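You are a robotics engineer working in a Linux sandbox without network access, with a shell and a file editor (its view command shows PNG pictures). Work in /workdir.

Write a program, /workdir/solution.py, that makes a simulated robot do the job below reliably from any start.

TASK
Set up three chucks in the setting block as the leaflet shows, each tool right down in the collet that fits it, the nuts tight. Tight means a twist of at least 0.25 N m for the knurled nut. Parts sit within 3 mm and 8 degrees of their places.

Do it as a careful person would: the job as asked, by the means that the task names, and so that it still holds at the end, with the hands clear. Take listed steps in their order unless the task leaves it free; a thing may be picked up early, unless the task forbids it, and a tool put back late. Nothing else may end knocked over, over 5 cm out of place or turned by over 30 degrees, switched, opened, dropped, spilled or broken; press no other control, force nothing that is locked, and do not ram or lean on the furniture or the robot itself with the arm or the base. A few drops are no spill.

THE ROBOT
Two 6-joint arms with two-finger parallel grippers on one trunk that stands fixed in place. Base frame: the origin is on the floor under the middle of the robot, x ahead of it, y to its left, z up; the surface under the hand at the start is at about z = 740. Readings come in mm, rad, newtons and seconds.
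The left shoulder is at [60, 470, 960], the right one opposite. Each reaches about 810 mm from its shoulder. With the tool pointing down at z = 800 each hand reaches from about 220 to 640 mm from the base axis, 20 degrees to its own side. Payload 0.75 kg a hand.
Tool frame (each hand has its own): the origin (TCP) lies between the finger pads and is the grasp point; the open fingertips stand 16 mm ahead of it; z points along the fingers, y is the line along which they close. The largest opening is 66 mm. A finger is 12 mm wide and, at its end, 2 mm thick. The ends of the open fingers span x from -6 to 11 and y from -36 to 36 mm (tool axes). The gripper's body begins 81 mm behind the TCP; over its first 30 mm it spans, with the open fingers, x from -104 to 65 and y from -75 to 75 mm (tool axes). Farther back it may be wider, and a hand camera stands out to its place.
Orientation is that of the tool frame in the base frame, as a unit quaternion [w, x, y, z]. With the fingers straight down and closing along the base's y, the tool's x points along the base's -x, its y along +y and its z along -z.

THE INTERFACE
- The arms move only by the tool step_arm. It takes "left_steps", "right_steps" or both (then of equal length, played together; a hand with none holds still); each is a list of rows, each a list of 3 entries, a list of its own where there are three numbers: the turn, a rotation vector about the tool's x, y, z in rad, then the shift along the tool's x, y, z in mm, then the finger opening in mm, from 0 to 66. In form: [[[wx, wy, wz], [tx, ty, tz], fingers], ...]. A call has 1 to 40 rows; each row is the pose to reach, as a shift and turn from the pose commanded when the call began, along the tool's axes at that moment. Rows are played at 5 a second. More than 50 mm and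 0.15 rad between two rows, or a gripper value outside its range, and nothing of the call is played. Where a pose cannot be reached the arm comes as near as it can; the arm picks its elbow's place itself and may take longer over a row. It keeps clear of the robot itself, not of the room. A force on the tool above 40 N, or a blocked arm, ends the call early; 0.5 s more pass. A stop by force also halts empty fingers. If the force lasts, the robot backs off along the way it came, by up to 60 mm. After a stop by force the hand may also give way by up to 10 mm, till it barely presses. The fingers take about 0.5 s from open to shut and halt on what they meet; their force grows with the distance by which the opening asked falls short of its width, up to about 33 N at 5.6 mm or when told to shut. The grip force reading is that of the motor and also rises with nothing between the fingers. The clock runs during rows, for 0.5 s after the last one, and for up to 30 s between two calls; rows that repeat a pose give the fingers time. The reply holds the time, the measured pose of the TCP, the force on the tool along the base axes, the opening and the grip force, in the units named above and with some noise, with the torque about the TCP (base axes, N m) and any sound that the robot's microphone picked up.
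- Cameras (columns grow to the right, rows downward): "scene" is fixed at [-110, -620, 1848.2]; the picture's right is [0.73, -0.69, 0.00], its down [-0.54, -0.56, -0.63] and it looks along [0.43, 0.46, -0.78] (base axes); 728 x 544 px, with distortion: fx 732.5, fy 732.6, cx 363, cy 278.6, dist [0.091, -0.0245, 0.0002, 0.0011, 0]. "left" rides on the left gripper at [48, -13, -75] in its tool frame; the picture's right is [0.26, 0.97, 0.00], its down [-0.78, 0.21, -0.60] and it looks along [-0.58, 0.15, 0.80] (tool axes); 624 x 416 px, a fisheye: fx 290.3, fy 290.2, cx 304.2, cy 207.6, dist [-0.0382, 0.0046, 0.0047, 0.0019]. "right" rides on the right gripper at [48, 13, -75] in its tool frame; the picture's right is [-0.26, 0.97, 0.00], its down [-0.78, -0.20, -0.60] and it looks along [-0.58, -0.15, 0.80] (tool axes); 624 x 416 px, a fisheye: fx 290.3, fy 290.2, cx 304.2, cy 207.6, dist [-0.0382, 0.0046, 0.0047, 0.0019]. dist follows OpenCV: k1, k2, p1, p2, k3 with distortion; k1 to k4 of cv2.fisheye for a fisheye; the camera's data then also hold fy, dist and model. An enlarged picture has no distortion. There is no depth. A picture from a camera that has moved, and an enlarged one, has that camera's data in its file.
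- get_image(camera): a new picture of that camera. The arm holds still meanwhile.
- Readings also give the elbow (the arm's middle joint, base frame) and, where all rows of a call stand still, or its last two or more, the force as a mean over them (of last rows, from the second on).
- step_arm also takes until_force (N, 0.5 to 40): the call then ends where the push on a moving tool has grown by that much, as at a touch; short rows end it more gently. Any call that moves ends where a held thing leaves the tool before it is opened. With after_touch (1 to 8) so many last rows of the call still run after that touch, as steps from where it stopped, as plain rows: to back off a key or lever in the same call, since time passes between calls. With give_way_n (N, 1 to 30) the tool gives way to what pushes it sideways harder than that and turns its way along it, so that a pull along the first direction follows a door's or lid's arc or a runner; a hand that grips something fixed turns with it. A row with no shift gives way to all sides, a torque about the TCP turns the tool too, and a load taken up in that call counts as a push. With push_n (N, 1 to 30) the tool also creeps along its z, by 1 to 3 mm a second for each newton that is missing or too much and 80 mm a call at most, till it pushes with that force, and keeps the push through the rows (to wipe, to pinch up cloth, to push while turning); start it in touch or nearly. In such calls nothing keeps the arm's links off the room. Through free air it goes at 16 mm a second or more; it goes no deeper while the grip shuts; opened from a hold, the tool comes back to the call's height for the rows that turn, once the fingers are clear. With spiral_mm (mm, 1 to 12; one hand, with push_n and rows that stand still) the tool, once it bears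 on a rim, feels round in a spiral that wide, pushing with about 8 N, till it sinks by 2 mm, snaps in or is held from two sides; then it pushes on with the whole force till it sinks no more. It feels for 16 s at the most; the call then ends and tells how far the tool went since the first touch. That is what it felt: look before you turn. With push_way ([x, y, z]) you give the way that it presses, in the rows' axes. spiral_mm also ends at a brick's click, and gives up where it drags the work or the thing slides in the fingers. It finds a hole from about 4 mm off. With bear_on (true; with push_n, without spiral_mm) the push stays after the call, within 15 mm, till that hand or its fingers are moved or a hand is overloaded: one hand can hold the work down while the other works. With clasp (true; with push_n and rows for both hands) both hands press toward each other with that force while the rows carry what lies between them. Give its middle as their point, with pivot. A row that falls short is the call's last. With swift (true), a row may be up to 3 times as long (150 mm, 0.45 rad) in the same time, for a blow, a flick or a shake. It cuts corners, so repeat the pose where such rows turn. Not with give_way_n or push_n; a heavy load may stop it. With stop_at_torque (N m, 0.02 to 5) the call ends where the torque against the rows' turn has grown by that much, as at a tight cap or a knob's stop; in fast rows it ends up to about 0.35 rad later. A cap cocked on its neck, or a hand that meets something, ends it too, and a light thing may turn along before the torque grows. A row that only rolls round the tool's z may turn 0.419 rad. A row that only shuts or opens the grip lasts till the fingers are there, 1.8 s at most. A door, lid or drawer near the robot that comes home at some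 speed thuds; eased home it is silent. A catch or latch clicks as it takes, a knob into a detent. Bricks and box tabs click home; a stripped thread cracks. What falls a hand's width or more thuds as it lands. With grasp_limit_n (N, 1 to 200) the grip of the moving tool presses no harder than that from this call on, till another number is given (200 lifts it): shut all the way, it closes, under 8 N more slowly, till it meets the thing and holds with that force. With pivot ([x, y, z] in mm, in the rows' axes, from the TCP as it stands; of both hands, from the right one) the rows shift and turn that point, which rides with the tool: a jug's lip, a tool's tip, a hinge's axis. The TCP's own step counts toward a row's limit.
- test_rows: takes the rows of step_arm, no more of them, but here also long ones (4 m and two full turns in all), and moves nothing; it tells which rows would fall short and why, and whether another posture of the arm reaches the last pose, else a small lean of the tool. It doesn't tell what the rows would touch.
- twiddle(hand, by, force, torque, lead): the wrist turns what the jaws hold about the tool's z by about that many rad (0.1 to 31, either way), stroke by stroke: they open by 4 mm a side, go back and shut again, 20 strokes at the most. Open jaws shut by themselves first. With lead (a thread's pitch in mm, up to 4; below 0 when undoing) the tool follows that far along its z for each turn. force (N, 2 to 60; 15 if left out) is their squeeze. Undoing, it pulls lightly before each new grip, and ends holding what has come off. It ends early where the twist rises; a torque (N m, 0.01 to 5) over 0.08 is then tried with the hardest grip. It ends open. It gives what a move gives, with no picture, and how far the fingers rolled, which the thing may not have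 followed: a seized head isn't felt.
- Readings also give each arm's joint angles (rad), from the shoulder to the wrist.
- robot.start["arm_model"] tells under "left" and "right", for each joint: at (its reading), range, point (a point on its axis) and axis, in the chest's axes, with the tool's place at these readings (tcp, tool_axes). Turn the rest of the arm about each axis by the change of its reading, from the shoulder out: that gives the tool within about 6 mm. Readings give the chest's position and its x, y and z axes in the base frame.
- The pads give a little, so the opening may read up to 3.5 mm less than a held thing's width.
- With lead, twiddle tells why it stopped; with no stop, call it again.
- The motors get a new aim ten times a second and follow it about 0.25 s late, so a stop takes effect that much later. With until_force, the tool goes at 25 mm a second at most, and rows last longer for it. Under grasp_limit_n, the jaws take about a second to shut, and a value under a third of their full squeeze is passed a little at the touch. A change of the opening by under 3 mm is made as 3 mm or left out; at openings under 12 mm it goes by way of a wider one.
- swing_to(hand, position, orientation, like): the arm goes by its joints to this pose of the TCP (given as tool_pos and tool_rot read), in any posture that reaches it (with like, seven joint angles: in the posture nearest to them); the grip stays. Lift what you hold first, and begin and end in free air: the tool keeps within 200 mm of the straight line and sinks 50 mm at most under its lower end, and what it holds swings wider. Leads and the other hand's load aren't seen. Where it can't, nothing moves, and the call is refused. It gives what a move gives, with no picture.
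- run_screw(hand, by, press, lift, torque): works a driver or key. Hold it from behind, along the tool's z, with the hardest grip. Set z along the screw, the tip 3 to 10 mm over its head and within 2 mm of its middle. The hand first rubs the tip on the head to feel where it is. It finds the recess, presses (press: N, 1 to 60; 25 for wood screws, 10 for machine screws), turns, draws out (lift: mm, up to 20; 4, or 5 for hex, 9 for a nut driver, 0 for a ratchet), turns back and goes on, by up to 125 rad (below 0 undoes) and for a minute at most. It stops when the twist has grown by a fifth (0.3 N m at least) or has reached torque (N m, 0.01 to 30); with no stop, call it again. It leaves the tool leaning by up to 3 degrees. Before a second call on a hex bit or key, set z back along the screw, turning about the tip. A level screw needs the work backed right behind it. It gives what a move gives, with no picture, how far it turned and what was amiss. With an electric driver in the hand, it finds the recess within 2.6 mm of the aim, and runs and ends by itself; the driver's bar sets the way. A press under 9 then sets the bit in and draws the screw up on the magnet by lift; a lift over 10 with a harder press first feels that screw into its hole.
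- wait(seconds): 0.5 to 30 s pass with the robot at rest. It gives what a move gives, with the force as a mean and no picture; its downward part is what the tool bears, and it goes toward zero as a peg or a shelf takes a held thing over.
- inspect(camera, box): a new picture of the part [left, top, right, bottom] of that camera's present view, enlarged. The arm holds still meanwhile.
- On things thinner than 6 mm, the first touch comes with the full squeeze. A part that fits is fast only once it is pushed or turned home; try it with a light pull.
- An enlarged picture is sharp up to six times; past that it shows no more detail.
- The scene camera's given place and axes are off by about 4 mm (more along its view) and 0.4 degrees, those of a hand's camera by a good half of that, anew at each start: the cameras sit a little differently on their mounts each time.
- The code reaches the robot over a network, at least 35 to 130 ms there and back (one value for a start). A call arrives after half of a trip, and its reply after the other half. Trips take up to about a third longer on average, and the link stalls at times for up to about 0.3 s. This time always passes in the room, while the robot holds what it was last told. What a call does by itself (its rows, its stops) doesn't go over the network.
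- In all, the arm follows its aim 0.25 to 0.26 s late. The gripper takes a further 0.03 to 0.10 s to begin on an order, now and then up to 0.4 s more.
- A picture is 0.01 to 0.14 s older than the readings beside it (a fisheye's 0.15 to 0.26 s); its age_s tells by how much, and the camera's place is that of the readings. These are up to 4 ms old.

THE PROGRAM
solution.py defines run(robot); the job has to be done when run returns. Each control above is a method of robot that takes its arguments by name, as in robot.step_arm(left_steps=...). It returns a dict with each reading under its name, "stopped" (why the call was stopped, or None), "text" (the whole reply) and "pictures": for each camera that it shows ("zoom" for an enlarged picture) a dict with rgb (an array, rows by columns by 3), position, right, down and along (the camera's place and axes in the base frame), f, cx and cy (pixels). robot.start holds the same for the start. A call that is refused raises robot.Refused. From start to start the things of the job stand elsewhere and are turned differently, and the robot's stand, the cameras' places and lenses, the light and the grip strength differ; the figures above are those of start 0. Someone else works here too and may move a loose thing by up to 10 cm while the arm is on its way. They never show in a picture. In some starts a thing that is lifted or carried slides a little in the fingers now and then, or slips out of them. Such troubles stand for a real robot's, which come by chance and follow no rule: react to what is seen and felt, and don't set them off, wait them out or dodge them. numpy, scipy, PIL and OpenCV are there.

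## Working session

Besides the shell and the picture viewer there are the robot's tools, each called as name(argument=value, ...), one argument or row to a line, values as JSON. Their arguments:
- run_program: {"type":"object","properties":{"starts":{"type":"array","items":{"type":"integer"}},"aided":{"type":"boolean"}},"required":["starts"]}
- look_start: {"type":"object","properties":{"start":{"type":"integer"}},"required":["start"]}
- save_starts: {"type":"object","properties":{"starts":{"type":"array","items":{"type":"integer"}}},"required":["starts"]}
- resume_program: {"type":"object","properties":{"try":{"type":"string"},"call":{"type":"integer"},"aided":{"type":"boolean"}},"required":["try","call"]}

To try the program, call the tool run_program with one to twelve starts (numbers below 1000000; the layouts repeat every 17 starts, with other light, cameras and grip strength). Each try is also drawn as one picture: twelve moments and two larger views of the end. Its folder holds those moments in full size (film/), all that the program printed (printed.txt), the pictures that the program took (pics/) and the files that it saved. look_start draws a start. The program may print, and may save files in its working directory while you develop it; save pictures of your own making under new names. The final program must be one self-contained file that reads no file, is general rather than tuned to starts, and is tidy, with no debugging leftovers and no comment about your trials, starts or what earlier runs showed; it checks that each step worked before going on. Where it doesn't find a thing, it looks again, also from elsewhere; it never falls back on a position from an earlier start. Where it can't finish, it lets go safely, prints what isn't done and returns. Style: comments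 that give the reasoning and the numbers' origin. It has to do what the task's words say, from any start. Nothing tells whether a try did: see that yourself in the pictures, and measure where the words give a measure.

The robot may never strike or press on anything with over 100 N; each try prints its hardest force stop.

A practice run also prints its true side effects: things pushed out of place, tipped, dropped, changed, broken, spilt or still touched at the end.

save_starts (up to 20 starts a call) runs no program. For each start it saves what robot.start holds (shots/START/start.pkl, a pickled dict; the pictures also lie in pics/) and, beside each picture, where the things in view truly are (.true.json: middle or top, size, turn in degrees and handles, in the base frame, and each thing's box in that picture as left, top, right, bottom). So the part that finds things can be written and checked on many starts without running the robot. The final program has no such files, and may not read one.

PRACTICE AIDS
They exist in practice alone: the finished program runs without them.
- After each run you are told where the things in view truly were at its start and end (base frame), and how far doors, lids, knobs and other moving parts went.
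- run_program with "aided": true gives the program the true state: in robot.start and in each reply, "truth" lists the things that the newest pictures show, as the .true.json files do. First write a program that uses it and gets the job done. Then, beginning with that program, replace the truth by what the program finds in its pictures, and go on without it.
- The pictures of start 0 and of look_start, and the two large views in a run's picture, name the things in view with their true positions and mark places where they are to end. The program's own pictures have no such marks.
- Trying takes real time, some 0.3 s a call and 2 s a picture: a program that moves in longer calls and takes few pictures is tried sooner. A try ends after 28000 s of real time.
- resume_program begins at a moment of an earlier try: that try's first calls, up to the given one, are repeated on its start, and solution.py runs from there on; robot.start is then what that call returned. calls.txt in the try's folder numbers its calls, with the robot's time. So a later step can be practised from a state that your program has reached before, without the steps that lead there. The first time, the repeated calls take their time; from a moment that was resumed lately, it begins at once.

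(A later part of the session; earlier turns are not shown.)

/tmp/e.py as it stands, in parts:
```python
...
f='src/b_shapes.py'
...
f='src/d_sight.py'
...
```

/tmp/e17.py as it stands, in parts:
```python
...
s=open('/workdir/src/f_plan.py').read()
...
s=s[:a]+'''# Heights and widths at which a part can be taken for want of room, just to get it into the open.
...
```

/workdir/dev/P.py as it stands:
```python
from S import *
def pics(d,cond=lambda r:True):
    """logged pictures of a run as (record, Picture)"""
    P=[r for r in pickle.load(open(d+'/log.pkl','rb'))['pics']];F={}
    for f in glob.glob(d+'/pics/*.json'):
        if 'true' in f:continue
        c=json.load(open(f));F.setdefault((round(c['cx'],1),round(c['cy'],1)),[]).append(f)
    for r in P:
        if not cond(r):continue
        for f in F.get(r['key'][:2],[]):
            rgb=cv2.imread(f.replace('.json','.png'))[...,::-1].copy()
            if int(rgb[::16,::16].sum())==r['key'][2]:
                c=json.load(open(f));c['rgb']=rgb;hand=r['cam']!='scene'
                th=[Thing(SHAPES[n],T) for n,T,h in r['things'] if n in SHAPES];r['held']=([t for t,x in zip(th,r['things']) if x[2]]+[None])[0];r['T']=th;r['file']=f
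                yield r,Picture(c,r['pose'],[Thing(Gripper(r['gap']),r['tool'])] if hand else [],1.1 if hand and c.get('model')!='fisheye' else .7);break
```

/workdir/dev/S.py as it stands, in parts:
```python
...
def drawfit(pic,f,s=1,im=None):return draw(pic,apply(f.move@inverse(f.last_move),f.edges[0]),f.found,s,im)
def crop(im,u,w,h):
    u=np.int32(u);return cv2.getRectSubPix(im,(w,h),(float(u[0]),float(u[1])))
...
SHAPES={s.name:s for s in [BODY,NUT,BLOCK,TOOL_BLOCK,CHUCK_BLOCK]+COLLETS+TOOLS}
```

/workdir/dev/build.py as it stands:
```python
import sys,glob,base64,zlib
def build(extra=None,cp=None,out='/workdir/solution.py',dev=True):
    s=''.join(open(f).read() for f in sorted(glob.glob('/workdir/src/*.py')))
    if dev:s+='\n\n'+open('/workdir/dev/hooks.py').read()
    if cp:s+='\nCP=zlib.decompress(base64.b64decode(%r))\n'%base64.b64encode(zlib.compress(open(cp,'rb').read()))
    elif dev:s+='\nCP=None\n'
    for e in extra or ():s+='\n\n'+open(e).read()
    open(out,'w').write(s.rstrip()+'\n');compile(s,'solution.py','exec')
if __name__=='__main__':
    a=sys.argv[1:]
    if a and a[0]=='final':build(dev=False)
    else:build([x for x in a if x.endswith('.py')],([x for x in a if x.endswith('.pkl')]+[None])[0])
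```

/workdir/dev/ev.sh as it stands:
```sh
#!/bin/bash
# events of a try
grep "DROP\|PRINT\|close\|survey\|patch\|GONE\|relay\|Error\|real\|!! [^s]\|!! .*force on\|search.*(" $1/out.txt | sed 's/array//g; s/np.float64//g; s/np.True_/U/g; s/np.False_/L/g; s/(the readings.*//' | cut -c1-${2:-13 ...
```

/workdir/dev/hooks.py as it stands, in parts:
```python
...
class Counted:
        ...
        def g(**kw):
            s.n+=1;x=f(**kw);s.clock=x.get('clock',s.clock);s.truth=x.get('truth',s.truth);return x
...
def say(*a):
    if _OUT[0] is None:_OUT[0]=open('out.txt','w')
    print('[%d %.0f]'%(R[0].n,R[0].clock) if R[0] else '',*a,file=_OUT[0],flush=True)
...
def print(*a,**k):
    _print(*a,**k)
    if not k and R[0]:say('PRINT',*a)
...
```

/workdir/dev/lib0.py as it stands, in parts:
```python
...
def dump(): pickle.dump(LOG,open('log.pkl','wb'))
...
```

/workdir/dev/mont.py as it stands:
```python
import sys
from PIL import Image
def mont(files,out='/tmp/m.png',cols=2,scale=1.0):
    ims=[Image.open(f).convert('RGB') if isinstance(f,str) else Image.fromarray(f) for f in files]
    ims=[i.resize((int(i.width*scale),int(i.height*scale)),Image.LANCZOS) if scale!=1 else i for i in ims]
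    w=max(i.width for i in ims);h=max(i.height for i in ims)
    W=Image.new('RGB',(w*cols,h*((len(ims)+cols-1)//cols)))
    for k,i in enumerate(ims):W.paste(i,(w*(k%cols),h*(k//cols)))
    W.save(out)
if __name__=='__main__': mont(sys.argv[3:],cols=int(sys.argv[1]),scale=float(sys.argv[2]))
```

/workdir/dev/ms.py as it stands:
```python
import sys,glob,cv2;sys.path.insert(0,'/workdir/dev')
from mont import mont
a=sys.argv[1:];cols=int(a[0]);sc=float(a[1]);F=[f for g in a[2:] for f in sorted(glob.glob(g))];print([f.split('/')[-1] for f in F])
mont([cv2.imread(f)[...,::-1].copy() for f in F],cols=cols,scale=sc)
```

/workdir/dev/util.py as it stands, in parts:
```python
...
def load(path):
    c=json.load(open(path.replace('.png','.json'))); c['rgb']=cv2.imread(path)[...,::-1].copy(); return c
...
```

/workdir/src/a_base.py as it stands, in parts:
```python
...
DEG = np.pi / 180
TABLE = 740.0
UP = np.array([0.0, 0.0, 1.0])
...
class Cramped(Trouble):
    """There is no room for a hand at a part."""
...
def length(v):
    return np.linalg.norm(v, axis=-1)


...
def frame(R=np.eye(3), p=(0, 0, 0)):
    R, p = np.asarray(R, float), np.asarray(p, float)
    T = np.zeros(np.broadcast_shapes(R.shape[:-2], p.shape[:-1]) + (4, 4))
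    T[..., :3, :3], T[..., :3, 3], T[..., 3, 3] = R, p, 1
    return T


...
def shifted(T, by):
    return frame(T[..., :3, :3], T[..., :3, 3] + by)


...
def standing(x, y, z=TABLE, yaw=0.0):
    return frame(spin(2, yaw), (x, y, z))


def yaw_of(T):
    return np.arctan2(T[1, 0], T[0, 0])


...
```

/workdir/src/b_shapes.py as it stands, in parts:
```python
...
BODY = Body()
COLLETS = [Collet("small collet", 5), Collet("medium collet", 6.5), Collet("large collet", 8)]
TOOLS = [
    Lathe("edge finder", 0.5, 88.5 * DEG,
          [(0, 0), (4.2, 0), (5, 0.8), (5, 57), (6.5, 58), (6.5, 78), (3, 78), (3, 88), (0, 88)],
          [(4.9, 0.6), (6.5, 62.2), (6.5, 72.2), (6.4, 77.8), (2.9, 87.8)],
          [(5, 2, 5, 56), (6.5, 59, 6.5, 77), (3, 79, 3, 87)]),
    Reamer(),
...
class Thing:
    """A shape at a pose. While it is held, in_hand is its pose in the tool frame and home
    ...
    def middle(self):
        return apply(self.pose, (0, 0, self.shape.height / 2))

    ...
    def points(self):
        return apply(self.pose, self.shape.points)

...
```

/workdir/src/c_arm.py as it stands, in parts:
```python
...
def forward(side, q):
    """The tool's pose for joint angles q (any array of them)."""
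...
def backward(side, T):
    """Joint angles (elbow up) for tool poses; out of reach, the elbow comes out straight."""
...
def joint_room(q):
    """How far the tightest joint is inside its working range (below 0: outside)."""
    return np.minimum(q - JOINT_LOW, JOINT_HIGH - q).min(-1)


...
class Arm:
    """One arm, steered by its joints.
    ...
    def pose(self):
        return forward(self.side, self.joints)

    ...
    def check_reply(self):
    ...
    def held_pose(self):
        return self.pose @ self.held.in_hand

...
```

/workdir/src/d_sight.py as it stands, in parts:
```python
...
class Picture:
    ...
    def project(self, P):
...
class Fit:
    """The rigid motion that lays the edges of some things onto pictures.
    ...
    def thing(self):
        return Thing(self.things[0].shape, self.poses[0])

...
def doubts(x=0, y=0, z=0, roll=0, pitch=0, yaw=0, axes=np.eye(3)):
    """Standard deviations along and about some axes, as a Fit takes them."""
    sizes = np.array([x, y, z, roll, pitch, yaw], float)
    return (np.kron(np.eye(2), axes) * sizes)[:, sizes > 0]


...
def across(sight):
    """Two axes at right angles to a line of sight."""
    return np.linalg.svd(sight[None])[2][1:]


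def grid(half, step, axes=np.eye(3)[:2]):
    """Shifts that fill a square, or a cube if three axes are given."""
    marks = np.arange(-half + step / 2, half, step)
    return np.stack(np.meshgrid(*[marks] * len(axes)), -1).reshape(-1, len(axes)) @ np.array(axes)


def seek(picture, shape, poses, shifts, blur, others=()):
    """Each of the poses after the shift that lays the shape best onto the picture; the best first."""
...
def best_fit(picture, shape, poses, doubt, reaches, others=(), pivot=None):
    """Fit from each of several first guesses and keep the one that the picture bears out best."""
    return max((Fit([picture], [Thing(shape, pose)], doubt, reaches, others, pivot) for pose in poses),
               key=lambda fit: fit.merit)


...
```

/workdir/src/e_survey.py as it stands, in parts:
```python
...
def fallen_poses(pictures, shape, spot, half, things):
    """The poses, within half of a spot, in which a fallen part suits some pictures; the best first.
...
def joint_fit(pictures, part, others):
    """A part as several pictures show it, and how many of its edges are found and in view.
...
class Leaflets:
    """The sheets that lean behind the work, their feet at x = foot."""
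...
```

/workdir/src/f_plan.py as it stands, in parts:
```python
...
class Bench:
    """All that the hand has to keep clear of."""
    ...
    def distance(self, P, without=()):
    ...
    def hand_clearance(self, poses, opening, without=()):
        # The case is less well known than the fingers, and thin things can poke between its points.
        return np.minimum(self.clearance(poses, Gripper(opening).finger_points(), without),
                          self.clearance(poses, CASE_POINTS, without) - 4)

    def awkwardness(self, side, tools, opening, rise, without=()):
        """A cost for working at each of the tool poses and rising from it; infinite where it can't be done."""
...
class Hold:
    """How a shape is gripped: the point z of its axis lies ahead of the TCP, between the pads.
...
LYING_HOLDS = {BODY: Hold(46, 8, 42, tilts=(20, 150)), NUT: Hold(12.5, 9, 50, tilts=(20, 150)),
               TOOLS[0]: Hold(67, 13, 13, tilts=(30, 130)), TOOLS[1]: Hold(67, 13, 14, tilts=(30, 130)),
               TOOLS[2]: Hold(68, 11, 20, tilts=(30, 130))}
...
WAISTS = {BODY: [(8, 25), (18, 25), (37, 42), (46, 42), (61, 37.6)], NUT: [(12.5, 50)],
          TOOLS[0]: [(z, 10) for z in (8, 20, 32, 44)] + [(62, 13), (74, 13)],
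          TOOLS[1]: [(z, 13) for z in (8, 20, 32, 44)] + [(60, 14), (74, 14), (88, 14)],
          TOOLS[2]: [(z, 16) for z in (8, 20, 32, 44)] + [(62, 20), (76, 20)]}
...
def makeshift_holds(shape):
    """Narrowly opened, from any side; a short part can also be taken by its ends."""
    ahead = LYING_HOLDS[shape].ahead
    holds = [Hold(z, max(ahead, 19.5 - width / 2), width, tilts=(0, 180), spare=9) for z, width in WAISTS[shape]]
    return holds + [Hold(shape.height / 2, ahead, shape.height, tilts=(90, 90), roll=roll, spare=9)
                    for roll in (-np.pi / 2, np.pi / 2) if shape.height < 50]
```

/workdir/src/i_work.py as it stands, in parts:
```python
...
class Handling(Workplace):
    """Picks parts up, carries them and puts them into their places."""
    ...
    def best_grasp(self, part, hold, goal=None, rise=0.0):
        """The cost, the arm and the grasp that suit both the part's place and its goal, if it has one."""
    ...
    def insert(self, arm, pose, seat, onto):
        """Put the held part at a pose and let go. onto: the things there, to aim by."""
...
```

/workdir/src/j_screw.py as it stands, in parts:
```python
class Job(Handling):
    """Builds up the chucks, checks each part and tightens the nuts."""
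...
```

```bash
cd /workdir; cat > dev/x32.py <<'E'
# drop test with forced makeshift holds; no tightening
_rng=[None];_plan={};_play3=Arm.play
def _drop(s,aims,opening=None,**o):
    if _rng[0] is None:
        _rng[0]=g=np.random.default_rng(int(s.robot.start['pictures']['scene']['position'][0]*10)%9973)
        for kind in ('body','collet','tool','nut'):_plan[kind]=[int(g.integers(1,6)),2]
    p=s.held
    if p and len(aims)>=4 and s.opening==0 and s.hold.opening-s.hold.width>10:
        kind='tool' if p.shape in TOOLS else p.shape.name.split()[-1];c=_plan[kind];c[0]-=1
        if c[0]==0:
            k=int(_rng[0].integers(2,len(aims)))
            if (forward(s.side,aims[k]+s.error[:6])@p.in_hand)[2,3]>TABLE+105:c[0]=1
            else:
                c[1]-=1;c[0]=int(_rng[0].integers(5,10))*c[1]
                _play3(s,aims[:k],opening,**o);say('DROP',p.shape.name,s.held_pose[:3,3])
                s.held=None;_play3(s,[aims[k]],s.gap+6);_play3(s,[aims[k]],0);s.held=p;s.check_reply()
    return _play3(s,aims,opening,**o)
Arm.play=_drop
def _t(s,k):s.tight[k]=True
Job.tighten=_t
_forced={};_pick=Handling.pick;_mh=makeshift_holds
def _pick2(s,part,goal,rise):
    if not part.upright and not _forced.get(part.shape):
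        _forced[part.shape]=1;say('FORCED');s.cramped.append(part.middle)
        ok=[h for h in _mh(part.shape) if s.best_grasp(part,h)[0]<5]
        if ok:
            h=ok[_rng[0].integers(len(ok))];globals()['makeshift_holds']=lambda shape:(globals().__setitem__('makeshift_holds',_mh),[h])[1]
            raise Cramped('forced')
    return _pick(s,part,goal,rise)
Handling.pick=_pick2
E
sed -i 's/close\\|survey/close\\|pin \\|dislodge\\|survey/' dev/ev.sh; cat dev/ev.sh; python3 dev/build.py dev/x32.py
```

```text
#!/bin/bash
# events of a try
grep "DROP\|PRINT\|close\|pin \|dislodge\|survey\|patch\|GONE\|relay\|Error\|real\|!! [^s]\|!! .*force on\|search.*(" $1/out.txt | sed 's/array//g; s/np.float64//g; s/np.True_/U/g; s/np.False_/L/g; s/(the readings.*//' | cut -c1-${2:-130}
```

run_program(
  starts=[57,58,59,60],
)

```text
start 57: the program ran to its end; ended at 1142 s after 699 calls; force stops 0; side effects: none; picture: runs/040_start57/film.png
truly, at the start (base frame, mm): chuck body middle [392.0, 222.0, 773.0], turned -91.0 degrees; small collet middle [315.0, -17.0, 760.0], turned -91.0 degrees; edge finder middle [532.0, -220.0, 790.0], turned -92.0 degrees; chuck body middle [620.0, -104.0, 773.0], turned -65.0 degrees; medium collet middle [329.0, 128.0, 760.0], turned 47.0 degrees; reamer middle [477.0, -218.0, 794.0], turned -92.0 degrees; chuck body middle [631.0, 70.0, 760.0], turned 26.0 degrees; large collet middle [486.0, 62.0, 760.0], turned -178.0 degrees; test bar middle [587.0, -222.0, 788.0], turned -92.0 degrees; knurled nut middle [383.0, -84.0, 752.0], turned 25.0 degrees; knurled nut middle [360.0, -210.0, 752.0], turned 176.0 degrees; knurled nut middle [360.0, -304.0, 752.0], turned -7.0 degrees; locking pin middle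 [400.0, 316.0, 764.0], turned -90.0 degrees; pin rest middle [400.0, 305.0, 752.0], turned -90.0 degrees; chuck block middle [549.0, 166.0, 755.0], turned -91.0 degrees; letter h type middle [413.0, 431.0, 767.0], turned -90.0 degrees
truly, at the end (base frame, mm): chuck body middle [540.0, 15.0, 783.0], turned -90.0 degrees; small collet middle [541.0, 15.0, 810.0], turned -30.0 degrees; edge finder middle [541.0, 15.0, 834.0], turned -147.0 degrees; chuck body middle [540.0, -135.0, 783.0], turned -91.0 degrees; medium collet middle [540.0, -61.0, 810.0], turned 17.0 degrees; reamer middle [540.0, -61.0, 838.0], turned -166.0 degrees; chuck body middle [540.0, -60.0, 783.0], turned 93.0 degrees; large collet middle [541.0, -134.0, 810.0], turned 145.0 degrees; test bar middle [541.0, -134.0, 832.0], turned -81.0 degrees; knurled nut middle [540.0, 15.0, 823.0], turned 59.0 degrees; knurled nut middle [540.0, -60.0, 823.0], turned 97.0 degrees; knurled nut middle [540.0, -135.0, 823.0], turned -62.0 degrees
T1: the chuck body slipped out of the fingers
T1: forced
T2: the chuck body slipped out of the fingers
T1: the small collet slipped out of the fingers
T3: the large collet slipped out of the fingers
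T2: the reamer slipped out of the fingers
T1: the knurled nut slipped out of the fingers
T2: the knurled nut slipped out of the fingers
All three chucks are set up and tight.

start 58: the program ran to its end; ended at 569 s after 227 calls; force stops 0; side effects: none; picture: runs/040_start58/film.png
truly, at the start (base frame, mm): chuck body middle [448.0, -21.0, 773.0], turned 3.0 degrees; small collet middle [326.0, 134.0, 760.0], turned -164.0 degrees; edge finder middle [535.0, -253.0, 790.0], turned -113.0 degrees; chuck body middle [482.0, 218.0, 773.0], turned 121.0 degrees; medium collet middle [316.0, 206.0, 760.0], turned 160.0 degrees; reamer middle [484.0, -231.0, 794.0], turned -113.0 degrees; chuck body middle [629.0, 179.0, 773.0], turned -19.0 degrees; large collet middle [365.0, -8.0, 760.0], turned -128.0 degrees; test bar middle [585.0, -275.0, 788.0], turned -113.0 degrees; knurled nut middle [374.0, -109.0, 752.0], turned 2.0 degrees; knurled nut middle [322.0, -179.0, 752.0], turned -179.0 degrees; knurled nut middle [398.0, -233.0, 752.0], turned -72.0 degrees; locking pin middle [400.0, 316.0, 764.0], turned -90.0 degrees; pin rest middle [400.0, 305.0, 752.0], turned -90.0 degrees; chuck block middle [525.0, 132.0, 755.0], turned -90.0 degrees; tool block middle [535.0, -253.0, 757.0], turned -113.0 degrees
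truly, at the end (base frame, mm): chuck body middle [540.0, -60.0, 783.0], turned -89.0 degrees; small collet middle [326.0, 134.0, 760.0], turned -164.0 degrees; edge finder middle [535.0, -253.0, 790.0], turned -113.0 degrees; chuck body middle [540.0, 15.0, 783.0], turned 89.0 degrees; medium collet middle [316.0, 206.0, 760.0], turned 160.0 degrees; reamer middle [484.0, -231.0, 794.0], turned -113.0 degrees; chuck body middle [664.0, 105.0, 761.0], turned 140.0 degrees; large collet middle [365.0, -8.0, 760.0], turned -128.0 degrees; test bar middle [585.0, -275.0, 788.0], turned -113.0 degrees; knurled nut middle [374.0, -109.0, 752.0], turned 2.0 degrees; knurled nut middle [322.0, -179.0, 752.0], turned -179.0 degrees; knurled nut middle [398.0, -233.0, 752.0], turned -72.0 degrees
T1: the chuck body slipped out of the fingers
T2: the chuck body slipped out of the fingers
T2: no hand can take the chuck body where it is
T3: no hand can take the chuck body where it is
T3: no hand can take the chuck body where it is
T3: no hand can take the chuck body where it is
Giving up: there is no room for a hand at the chuck body
Not done - T1: small collet, edge finder, knurled nut, tightening; T2: medium collet, reamer, knurled nut, tightening; T3: chuck body, large collet, test bar, knurled nut, tightening

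start 59: the program ran to its end; ended at 1053 s after 710 calls; force stops 0; side effects: none; picture: runs/040_start59/film.png
truly, at the start (base frame, mm): chuck body middle [464.0, -141.0, 773.0], turned 165.0 degrees; small collet middle [342.0, 56.0, 760.0], turned 155.0 degrees; edge finder middle [541.0, -230.0, 790.0], turned -72.0 degrees; chuck body middle [625.0, -55.0, 773.0], turned -88.0 degrees; medium collet middle [308.0, 236.0, 760.0], turned -130.0 degrees; reamer middle [489.0, -247.0, 794.0], turned -72.0 degrees; chuck body middle [337.0, 140.0, 773.0], turned -126.0 degrees; large collet middle [372.0, -82.0, 760.0], turned -18.0 degrees; test bar middle [593.0, -213.0, 788.0], turned -72.0 degrees; knurled nut middle [432.0, 7.0, 752.0], turned -151.0 degrees; knurled nut middle [356.0, -161.0, 752.0], turned 147.0 degrees; knurled nut middle [383.0, -300.0, 752.0], turned 146.0 degrees; tool block middle [541.0, -230.0, 757.0], turned -72.0 degrees; locator screw middle [458.0, -425.0, 767.0], turned -90.0 degrees; screw block middle [458.0, -425.0, 754.0], turned -90.0 degrees; chuck block middle [525.0, 132.0, 755.0], turned -90.0 degrees
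truly, at the end (base frame, mm): chuck body middle [540.0, -135.0, 783.0], turned 90.0 degrees; small collet middle [541.0, 15.0, 810.0], turned -2.0 degrees; edge finder middle [541.0, 15.0, 834.0], turned -123.0 degrees; chuck body middle [540.0, -59.0, 783.0], turned -90.0 degrees; medium collet middle [540.0, -60.0, 810.0], turned 119.0 degrees; reamer middle [540.0, -60.0, 838.0], turned 22.0 degrees; chuck body middle [540.0, 15.0, 783.0], turned -90.0 degrees; large collet middle [541.0, -135.0, 810.0], turned -143.0 degrees; test bar middle [541.0, -135.0, 832.0], turned -97.0 degrees; knurled nut middle [540.0, 15.0, 823.0], turned -175.0 degrees; knurled nut middle [540.0, -59.0, 823.0], turned 147.0 degrees; knurled nut middle [540.0, -135.0, 823.0], turned -70.0 degrees
T2: the chuck body slipped out of the fingers
T1: the small collet slipped out of the fingers
T1: forced
T1: the small collet slipped out of the fingers
T2: the reamer slipped out of the fingers
T2: the reamer has slid in the fingers
T3: the test bar slipped out of the fingers
T1: the knurled nut slipped out of the fingers
T3: the knurled nut slipped out of the fingers
All three chucks are set up and tight.

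start 60: the program ran to its end; ended at 1067 s after 385 calls; force stops 0; side effects: none; picture: runs/040_start60/film.png
truly, at the start (base frame, mm): chuck body middle [619.0, -102.0, 773.0], turned -42.0 degrees; small collet middle [315.0, -22.0, 760.0], turned 74.0 degrees; edge finder middle [559.0, -365.0, 790.0], turned -67.0 degrees; chuck body middle [416.0, -204.0, 773.0], turned -122.0 degrees; medium collet middle [347.0, 64.0, 760.0], turned -51.0 degrees; reamer middle [508.0, -386.0, 794.0], turned -67.0 degrees; chuck body middle [452.0, 102.0, 773.0], turned 172.0 degrees; large collet middle [414.0, -114.0, 760.0], turned -110.0 degrees; test bar middle [609.0, -344.0, 788.0], turned -67.0 degrees; knurled nut middle [336.0, -142.0, 752.0], turned 132.0 degrees; knurled nut middle [399.0, -348.0, 752.0], turned 108.0 degrees; knurled nut middle [324.0, -398.0, 752.0], turned -87.0 degrees; locking pin middle [400.0, 216.0, 764.0], turned -90.0 degrees; pin rest middle [400.0, 205.0, 752.0], turned -90.0 degrees; tool block middle [559.0, -365.0, 757.0], turned -67.0 degrees; chuck block middle [503.0, 55.0, 755.0], turned -96.0 degrees
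truly, at the end (base frame, mm): chuck body middle [540.0, -85.0, 783.0], turned -89.0 degrees; small collet middle [315.0, -22.0, 760.0], turned 74.0 degrees; edge finder middle [559.0, -365.0, 790.0], turned -67.0 degrees; chuck body middle [540.0, -160.0, 783.0], turned 90.0 degrees; medium collet middle [347.0, 64.0, 760.0], turned -51.0 degrees; reamer middle [508.0, -386.0, 794.0], turned -67.0 degrees; chuck body middle [616.0, 0.0, 760.0], turned -108.0 degrees; large collet middle [414.0, -114.0, 760.0], turned -110.0 degrees; test bar middle [609.0, -344.0, 788.0], turned -67.0 degrees; knurled nut middle [336.0, -142.0, 752.0], turned 132.0 degrees; knurled nut middle [399.0, -348.0, 752.0], turned 108.0 degrees; knurled nut middle [324.0, -398.0, 752.0], turned -87.0 degrees
T1: the chuck body slipped out of the fingers
T1: the chuck body slipped out of the fingers
T1: no hand can take the chuck body where it is
T3: no hand can take the chuck body where it is
T3: no hand can take the chuck body where it is
T3: no hand can take the chuck body where it is
Giving up: there is no room for a hand at the chuck body
Not done - T1: small collet, edge finder, knurled nut, tightening; T2: medium collet, reamer, knurled nut, tightening; T3: chuck body, large collet, test bar, knurled nut, tightening
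```

```bash
cd /workdir; for s in 57 58 59 60; do echo == $s; dev/ev.sh runs/040_start$s 100 | grep -v "PRINT\|survey" | head -34; done
```

```text
== 57
[54 142] close large collet [488.3   63.36 760.13] 0 78 98
[56 159] close chuck body [633.5   72.98 760.22] 75 99 124
[72 188] DROP chuck body [544.64  13.94 821.96]
[91 217] patch [563. 123. 765.] 0.3630534
[99 238] pin chuck body [553.24 156.85 789.54] 70 194 353
[108 284] dislodge 8 0.0 0.04271278567127462 [489.88 301.18 751.79]
[151 330] patch [483. 277. 765.] 0.63111395
[159 354] pin chuck body [489.26 269.9  760.17] 75 259 351
[170 400] relay 0.6138213897542544 [490. 270. 740.] 135.0 0.0
[256 506] relay 15.212971926066592 [365.86  77.47 751.8 ] 175.31257837864143 74.0
[258 515] DROP chuck body [412.    70.87 805.24]
[268 524] patch [385.  41. 765.] 0.6062644
[276 546] pin chuck body [395.11  44.54 759.14] 75 219 362
[287 598] relay 0.42463500138351173 [ 490. -290.  740.] 55.0 0.0
[412 766] DROP small collet [540.25  15.4  833.56]
[459 829] DROP large collet [ 543.26 -134.13  827.24]
[509 891] DROP reamer [ 476.96 -217.2   782.06]
[602 1005] DROP knurled nut [383.12 -84.84 773.87]
[614 1020] close knurled nut [386.37 -82.76 752.65] 0 39 44
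[659 1089] DROP knurled nut [542.7  -58.36 827.36]
[699 1142] real 1202.2329881191254
== 58
[51 136] close large collet [363.97 -12.72 758.82] 0 62 93
[63 157] DROP chuck body [482.05 213.88 772.73]
[73 173] close chuck body [482.83 214.75 772.27] 0 71 101
[124 234] relay 0.2804066971240414 [350.  50. 740.] 0.0 0.0
[126 240] DROP chuck body [608.67 138.19 805.31]
[134 248] patch [661. 113. 765.] 0.6952393
[142 266] pin chuck body [665.07  96.14 759.06] 89 266 361
[148 302] patch [675. 113. 765.] 0.69157887
[155 321] pin chuck body [665.18  96.25 759.09] 90 257 371
[195 408] patch [675. 113. 765.] 0.6864441
[202 427] pin chuck body [665.42  96.19 758.94] 90 242 367
[207 462] patch [677. 115. 765.] 0.69996953
[214 481] pin chuck body [665.43  96.09 759.02] 89 222 372
[219 515] patch [677. 115. 765.] 0.6952904
[226 535] pin chuck body [664.25  96.27 760.03] 90 230 368
[227 569] real 671.8208427429199
== 59
[109 204] DROP chuck body [538.58 -62.89 790.47]
[158 265] DROP small collet [408.34  41.4  795.8 ]
[173 284] close medium collet [402.71  89.42 760.15] 0 37 93
[175 288] close large collet [401.49  79.99 760.3 ] 0 25 94
[178 300] close large collet [ 689.21 -479.09  759.3 ] 0 52 97
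[180 303] close medium collet [ 680.36 -482.26  759.54] 0 42 92
[183 319] close large collet [690.14 369.27 760.6 ] 0 35 97
[186 323] close large collet [695.57 359.02 760.06] 0 31 94
[186 323] patch [401.  81. 765.] 0.51773894
[195 344] pin medium collet [406.05  70.59 754.43] 81 203 277
[201 370] dislodge 20.0 1.5707963267948966 0.5236927083426219 [348.68  70.3  751.17]
[252 421] close medium collet [312.36 102.08 759.97] 0 32 92
[254 424] close large collet [301.47 109.79 759.76] 0 27 94
[257 437] close medium collet [ 689.88 -479.56  760.89] 0 41 95
[259 440] close small collet [ 679.71 -482.26  759.36] 0 42 91
[259 440] patch [315.  99. 765.] 0.46156654
[268 469] pin medium collet [318.79  85.73 755.27] 78 165 282
[277 499] relay 0.4776884434618144 [350.  90. 740.] 0.0 0.0
[309 553] DROP small collet [539.65  12.58 825.51]
[426 700] DROP reamer [ 485.55 -250.83  782.52]
[575 879] DROP knurled nut [430.24   9.49 775.86]
[592 899] close knurled nut [429.74   7.72 752.28] 0 41 45
[664 993] DROP knurled nut [ 379.93 -300.89  780.17]
[679 1008] close knurled nut [ 380.74 -302.24  752.9 ] 0 43 44
[710 1053] real 1093.0807299613953
== 60
[60 135] DROP chuck body [454.25  99.55 781.2 ]
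[72 151] close chuck body [452.8   99.39 771.56] 0 88 114
[87 179] DROP chuck body [538.26 -87.71 791.81]
[107 206] patch [ 659. -135.  765.] 0.62405634
[115 228] pin chuck body [ 669.49 -111.71  758.12] 72 188 369
[115 228] patch [607. -39. 765.] 0.6240562
[124 274] pin chuck body [612.89  -9.34 761.15] 74 154 368
[124 274] patch [635.   9. 765.] 0.2918567
[133 327] pin chuck body [615.63  -4.97 757.44] 74 256 319
[133 327] patch [ 653. -133.  765.] 0.61060005
[141 380] pin chuck body [ 669.12 -111.45  759.04] 74 176 369
[141 380] patch [609. -53. 765.] 0.26519528
[149 427] pin chuck body [ 638.12 -101.84  774.41] 132 90 335
[149 427] patch [565. -23. 765.] 0.16259126
[156 474] pin chuck body [586.63 -29.92 795.64] 106 102 355
[156 474] patch [687. -93. 765.] 0.16259126
[163 518] pin chuck body [ 668.51 -112.64  760.97] 71 172 363
[163 518] patch [ 573. -133.  765.] 0.13040441
[170 562] pin chuck body [ 629.6  -124.47  766.35] 107 72 353
[178 607] pin chuck body [ 578.55 -121.61  811.86] 37 80 360
[180 640] close chuck body [ 670.91 -110.29  759.04] 71 99 127
[188 649] patch [605. -31. 765.] 0.63069797
[196 670] pin chuck body [615.77  -5.53 758.7 ] 75 269 364
[205 711] relay 16.76462842934619 [ 381.24 -295.51  751.8 ] 99.90924749894835 74.0
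[233 758] relay 0.5423660111017953 [370. -70. 740.] 65.0 0.0
[339 897] close chuck body [ 516.96 -181.59  814.87] 0 36 113
[341 901] close chuck body [ 517.92 -180.21  813.17] 0 31 126
[341 901] patch [613. -29. 765.] 0.5801477
[348 915] pin chuck body [616.08  -5.32 758.56] 75 262 346
[357 956] close chuck body [ 520.03 -182.04  812.45] 0 22 114
[359 960] close chuck body [ 518.08 -180.34  813.21] 0 30 126
[359 960] patch [613. -29. 765.] 0.5887266
[366 974] pin chuck body [615.04  -5.27 759.46] 74 235 346
[375 1015] close chuck body [ 516.01 -181.43  814.68] 0 37 113
```

```bash
cd /workdir; python3 dev/ms.py 2 0.8 $(ls runs/040_start58/pics/*zoom.png | tail -2) $(ls runs/040_start60/pics/*zoom.png | tail -2)
```

```text
['256_zoom.png', '259_zoom.png', '424_zoom.png', '427_zoom.png']
```

View /tmp/m.png

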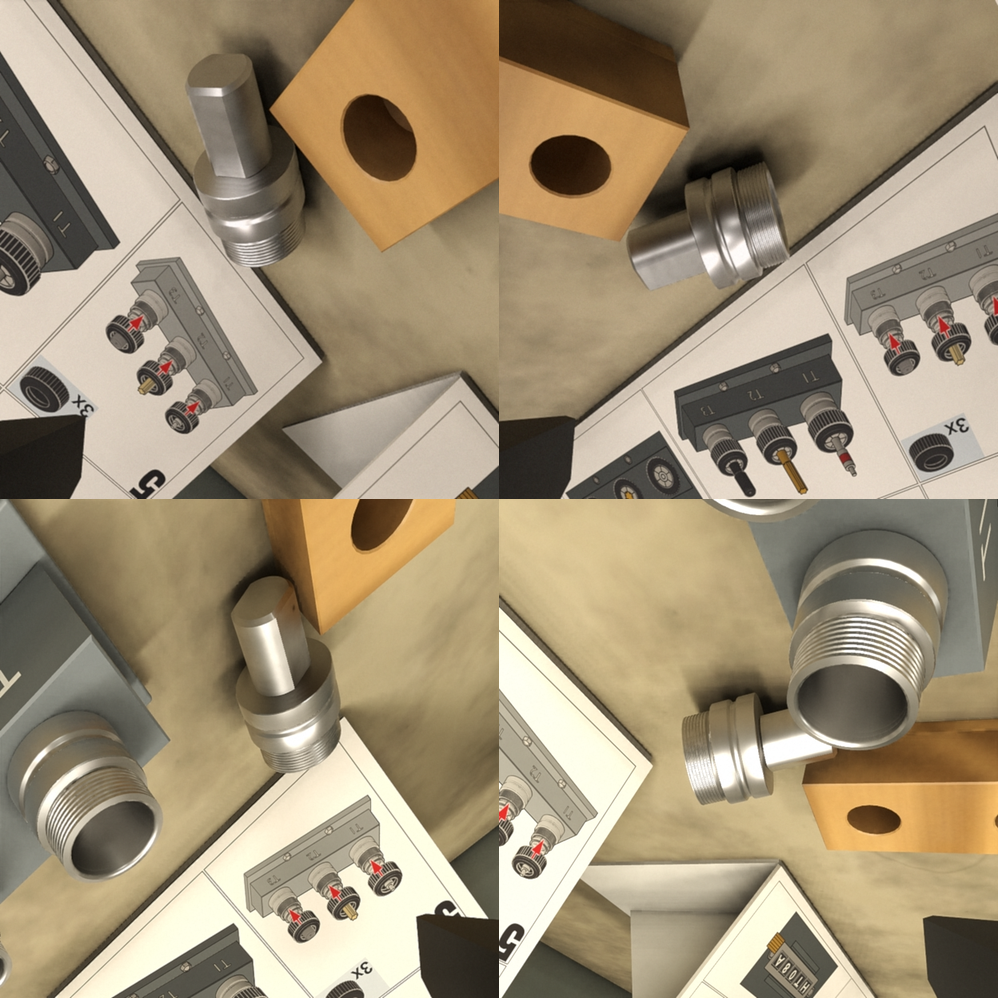

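```bash
cd /workdir/dev; cat > /tmp/t2.py <<'E'
import sys;sys.path.insert(0,'/workdir/dev')
from P import *
class A:
    def __init__(s,side):s.side=side
def test(d,n,spot):
    RP=[(r,p) for r,p in pics('/workdir/runs/'+d,lambda r:n-7<=r['n']<=n and r['cam']!='scene')];things=RP[-1][0]['T'];ps=[p for r,p in RP]
    F=fallen_poses(ps,BODY,np.array(spot,float),15,things);part=max((joint_fit(ps,Thing(BODY,p),things) for p in F[:10]),key=lambda f:f[1])[0]
    print(part.middle,part.pose[:3,2],[(t.shape.name,t.middle.round(),round(yaw_of(t.pose)/DEG)) for t in things if length(t.middle-part.middle)<170])
    pickle.dump((part.pose,[(t.shape.name,t.pose) for t in things]),open('/tmp/c_%s.pkl'%d,'wb'))
    b=Bench(things+[part])
    for h in [LYING_HOLDS[BODY]]+makeshift_holds(BODY):
        tools=(part.pose@h.grasps).reshape(-1,4,4);o=[]
        for side in ('left','right'):
            room=np.min([joint_room(backward(side, shifted(tools, up * UP))) for up in (0,20,40)], 0)
            c=b.hand_clearance(shifted(tools,4*UP),h.opening)
            o+=[side,(room>0).sum(),c[room>0].max().round(1) if (room>0).any() else None,room[c>3].max().round(2) if (c>3).any() else None]
        print(h.z,*o)
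test('040_start58',226,(665,96,765));test('040_start60',366,(615,-5,765))
E
python3 /tmp/t2.py
```

```text
[664.37  96.26 759.95] [0.66 0.75 0.01] [('chuck block', array([524., 126., 755.]), 89), ('chuck body', array([539.,   7., 782.]), -1)]
46 left 33 -9.4 -0.25 right 0 None -0.25
8 left 42 -5.3 -0.25 right 0 None -0.25
18 left 37 -5.9 -0.25 right 0 None -0.25
37 left 34 -10.9 -0.25 right 0 None -0.25
46 left 33 -7.8 -0.25 right 0 None -0.25
61 left 28 -5.4 None right 0 None None
[614.95  -5.3  759.51] [ 0.94 -0.18  0.27] [('chuck block', array([501.,  48., 755.]), 84), ('chuck body', array([539., -90., 782.]), -1)]
46 left 0 None -0.25 right 0 None -0.25
8 left 32 -14.1 None right 30 -10.5 None
18 left 15 -14.3 None right 24 -9.8 None
37 left 0 None -0.25 right 4 -12.1 -0.25
46 left 0 None -0.25 right 0 None -0.25
61 left 0 None -0.25 right 0 None -0.25
```

```bash
cd /workdir/dev; cat > tcr.py <<'E'
# share of toppled parts that can be grasped
from P import *
class A:
    def __init__(s,side):s.side=side
def layouts():
    out=[]
    for d in sorted(glob.glob('/workdir/runs/039_start*'))+sorted(glob.glob('/workdir/runs/040_start*')):
        P=pickle.load(open(d+'/log.pkl','rb'))['pics'];r=[r for r in P if len(r['things'])==15][0]
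        out.append([Thing(SHAPES[n],T) for n,T,h in r['things']])
    return out
def cases(shape,n,seed=0):
    g=np.random.default_rng(seed);L=layouts();out=[]
    for f in ('040_start58','040_start60')*(shape is BODY):
        T,th=pickle.load(open('/tmp/c_%s.pkl'%f,'rb'));th=[Thing(SHAPES[a],b) for a,b in th];p=Thing(BODY,T);out.append((p,Bench(th+[p],Leaflets(690 if '58' in f else 670))))
    while len(out)<n:
        th=L[g.integers(len(L))];me=[t for t in th if t.shape is shape];me=me[g.integers(len(me))];rest=[t for t in th if t is not me]
        if shape is not BODY:rest=[t for t in rest if t.shape is not BODY and (shape in COLLETS or t.shape not in COLLETS)]+[Thing(BODY,th[0].pose@frame(p=(0,y,9))) for y in (-75,0,75)]
        b=Bench(rest,Leaflets(th[0].pose[0,3]+135))
        at=me.middle+(th[0].middle-me.middle)*g.uniform(0,1)**2+g.normal(0,35,3)
        p=Thing(shape,standing(at[0],at[1],TABLE,g.uniform(0,7))@shape.lying)
        gap=lambda p:b.distance(p.points[p.points[:,2]>TABLE+5]).min()
        if gap(p)<0.5 or at[0]<260:continue
        way=np.cross(p.pose[:3,2],UP)*g.choice([-1,1])
        for k in range(int(g.uniform(0,70))):
            q=Thing(shape,shifted(p.pose,way))
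            if gap(q)<0.5:break
            p=q
        b.things.append(p);out.append((p,b))
    return out
def cost(p,b,holds):
    for h in holds:
        c=min(b.awkwardness(s,p.pose@h.grasps,h.opening,h.rise).min() for s in ('left','right'))
        if np.isfinite(c):return c
    return np.inf
if __name__=='__main__':
  for shape in [[BODY],[COLLETS[1],TOOLS[0],TOOLS[2]]][int(sys.argv[1])]:
    C=cases(shape,120 if shape is BODY else 60)
    C=[c for c in C if not np.isfinite(cost(*c,[LYING_HOLDS[shape]]))];print(shape.name,'usual fails',len(C),flush=True)
    C=[c for c in C if not np.isfinite(cost(*c,makeshift_holds(shape)))];print('makeshift fails',len(C),[c[0].middle[:2].round().tolist() for c in C],flush=True)
    A0=LYING_HOLDS[shape].ahead
    for name,rolls,spare,rise,ahead in [('tips',[0],9,40,13),('r15',[-15,15],16,40,A0),('r15tips',[-15,15],14,40,13),('r30',[-30,30],22,40,13),('r45',[-45,45],24,40,13),('r15 low',[-15,0,15],14,15,13)]:
        H=[Hold(z,max(ahead,19.5-w/2),w,rise,(0,180),r*DEG,spare) for z,w in WAISTS[shape] for r in rolls]
        print('%8s'%name,np.array([cost(*c,H) for c in C]).round(1),flush=True)
E
(python3 tcr.py 0 > /tmp/o0 2>&1 &  python3 tcr.py 1 > /tmp/o1 2>&1; wait); cat /tmp/o0 /tmp/o1
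```

```text
chuck body usual fails 24
makeshift fails 15 [[664.0, 96.0], [615.0, -5.0], [621.0, -105.0], [610.0, -58.0], [643.0, 1.0], [610.0, -114.0], [659.0, -124.0], [605.0, -150.0], [438.0, 11.0], [626.0, -28.0], [443.0, 15.0], [661.0, -11.0], [658.0, -112.0], [621.0, -12.0], [659.0, -96.0]]
    tips [inf inf inf inf inf inf inf 3.8 2.2 5.7 2.3 inf inf inf inf]
     r15 [inf inf inf inf inf inf 3.3 4.  0.9 inf 2.4 inf 3.6 inf 4.8]
 r15tips [inf inf 5.6 5.  inf inf 3.  5.  2.7 4.7 1.5 inf 3.3 inf 3.6]
     r30 [4.9 inf 2.3 3.7 inf inf 4.1 3.5 3.1 4.1 1.5 inf 4.3 4.3 3.6]
     r45 [3.8 inf 3.1 3.7 inf inf 2.5 2.9 2.7 inf 1.  inf 2.7 inf 4.4]
 r15 low [inf inf 5.6 5.  inf inf 2.7 5.  2.7 4.7 1.5 inf 3.1 inf 5. ]
Traceback (most recent call last):
  File "/workdir/dev/tcr.py", line 37, in <module>
    C=cases(shape,120 if shape is BODY else 60)
  File "/workdir/dev/tcr.py", line 16, in cases
    th=L[g.integers(len(L))];me=[t for t in th if t.shape is shape];me=me[g.integers(len(me))];rest=[t for t in th if t is not me]
                                                                          ~~~~~~~~~~^^^^^^^^^
  File "numpy/random/_generator.pyx", line 677, in numpy.random._generator.Generator.integers
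  File "numpy/random/_bounded_integers.pyx", line 1334, in numpy.random._bounded_integers._rand_int64
ValueError: high <= 0
```

```bash
cd /workdir/dev; cat > /tmp/t3.py <<'E'
import sys;sys.path.insert(0,'/workdir/dev')
from P import *
ims=[]
for d,n,spot in [('040_start60',115,(659,-135,765)),('040_start60',124,(607,-39,765))]:
    RP=[(r,p) for r,p in pics('/workdir/runs/'+d,lambda r:n-7<=r['n']<=n and r['cam']!='scene')];things=RP[-1][0]['T'];ps=[p for r,p in RP]
    F=fallen_poses(ps,BODY,np.array(spot,float),58,things);key=lambda f:f[1]**2/(f[2]+20)
    fits=[joint_fit(ps,Thing(BODY,p),things) for p in F[:120]];k=max(range(120),key=lambda k:key(fits[k]));part,g,s=fits[k];print(k,part.middle,part.pose[:3,2],g,s)
    for i in range(2):part,g,s=joint_fit(ps,part,things);print(part.middle,g,s)
    for p in ps:
        f=Fit([p],[part],doubts(1,1,1,.01,.01,.01),(1.5,1,.6,.5),things);ims.append(crop(drawfit(p,f,2),p.project(part.middle)*2,600,600))
        f2=best_fit(p,BODY,seek(p,BODY,[part.pose],grid(8,.7,across(part.middle-p.eye)),.7,things),doubts(1,1,1,.02,.02,.02),(1.5,1,.6,.5),things);print('  ',f.good,f.seen,f2.good,f2.thing.middle-part.middle)
cv2.imwrite('/tmp/m.png',np.vstack([np.hstack(ims[:3]),np.hstack(ims[3:])])[...,::-1])
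E
python3 /tmp/t3.py
```

```text
0 [ 668.62 -113.    759.35] [ 0.92 -0.24  0.3 ] 174 369
[ 669.49 -111.71  758.12] 188 369
[ 670.25 -110.76  757.27] 253 369
   68 123 107 [1.24 0.32 1.17]
   71 122 104 [ 1.87 -0.34  1.81]
   114 124 114 [ 0.01  0.1  -0.13]
0 [612.79 -10.63 760.81] [ 0.95 -0.17  0.28] 129 375
[612.89  -9.34 761.15] 154 368
[613.15  -8.74 760.93] 154 369
   64 123 74 [0.38 1.   0.57]
   25 122 87 [0.16 3.24 0.42]
   65 124 64 [ 0.14  0.18 -0.1 ]
```

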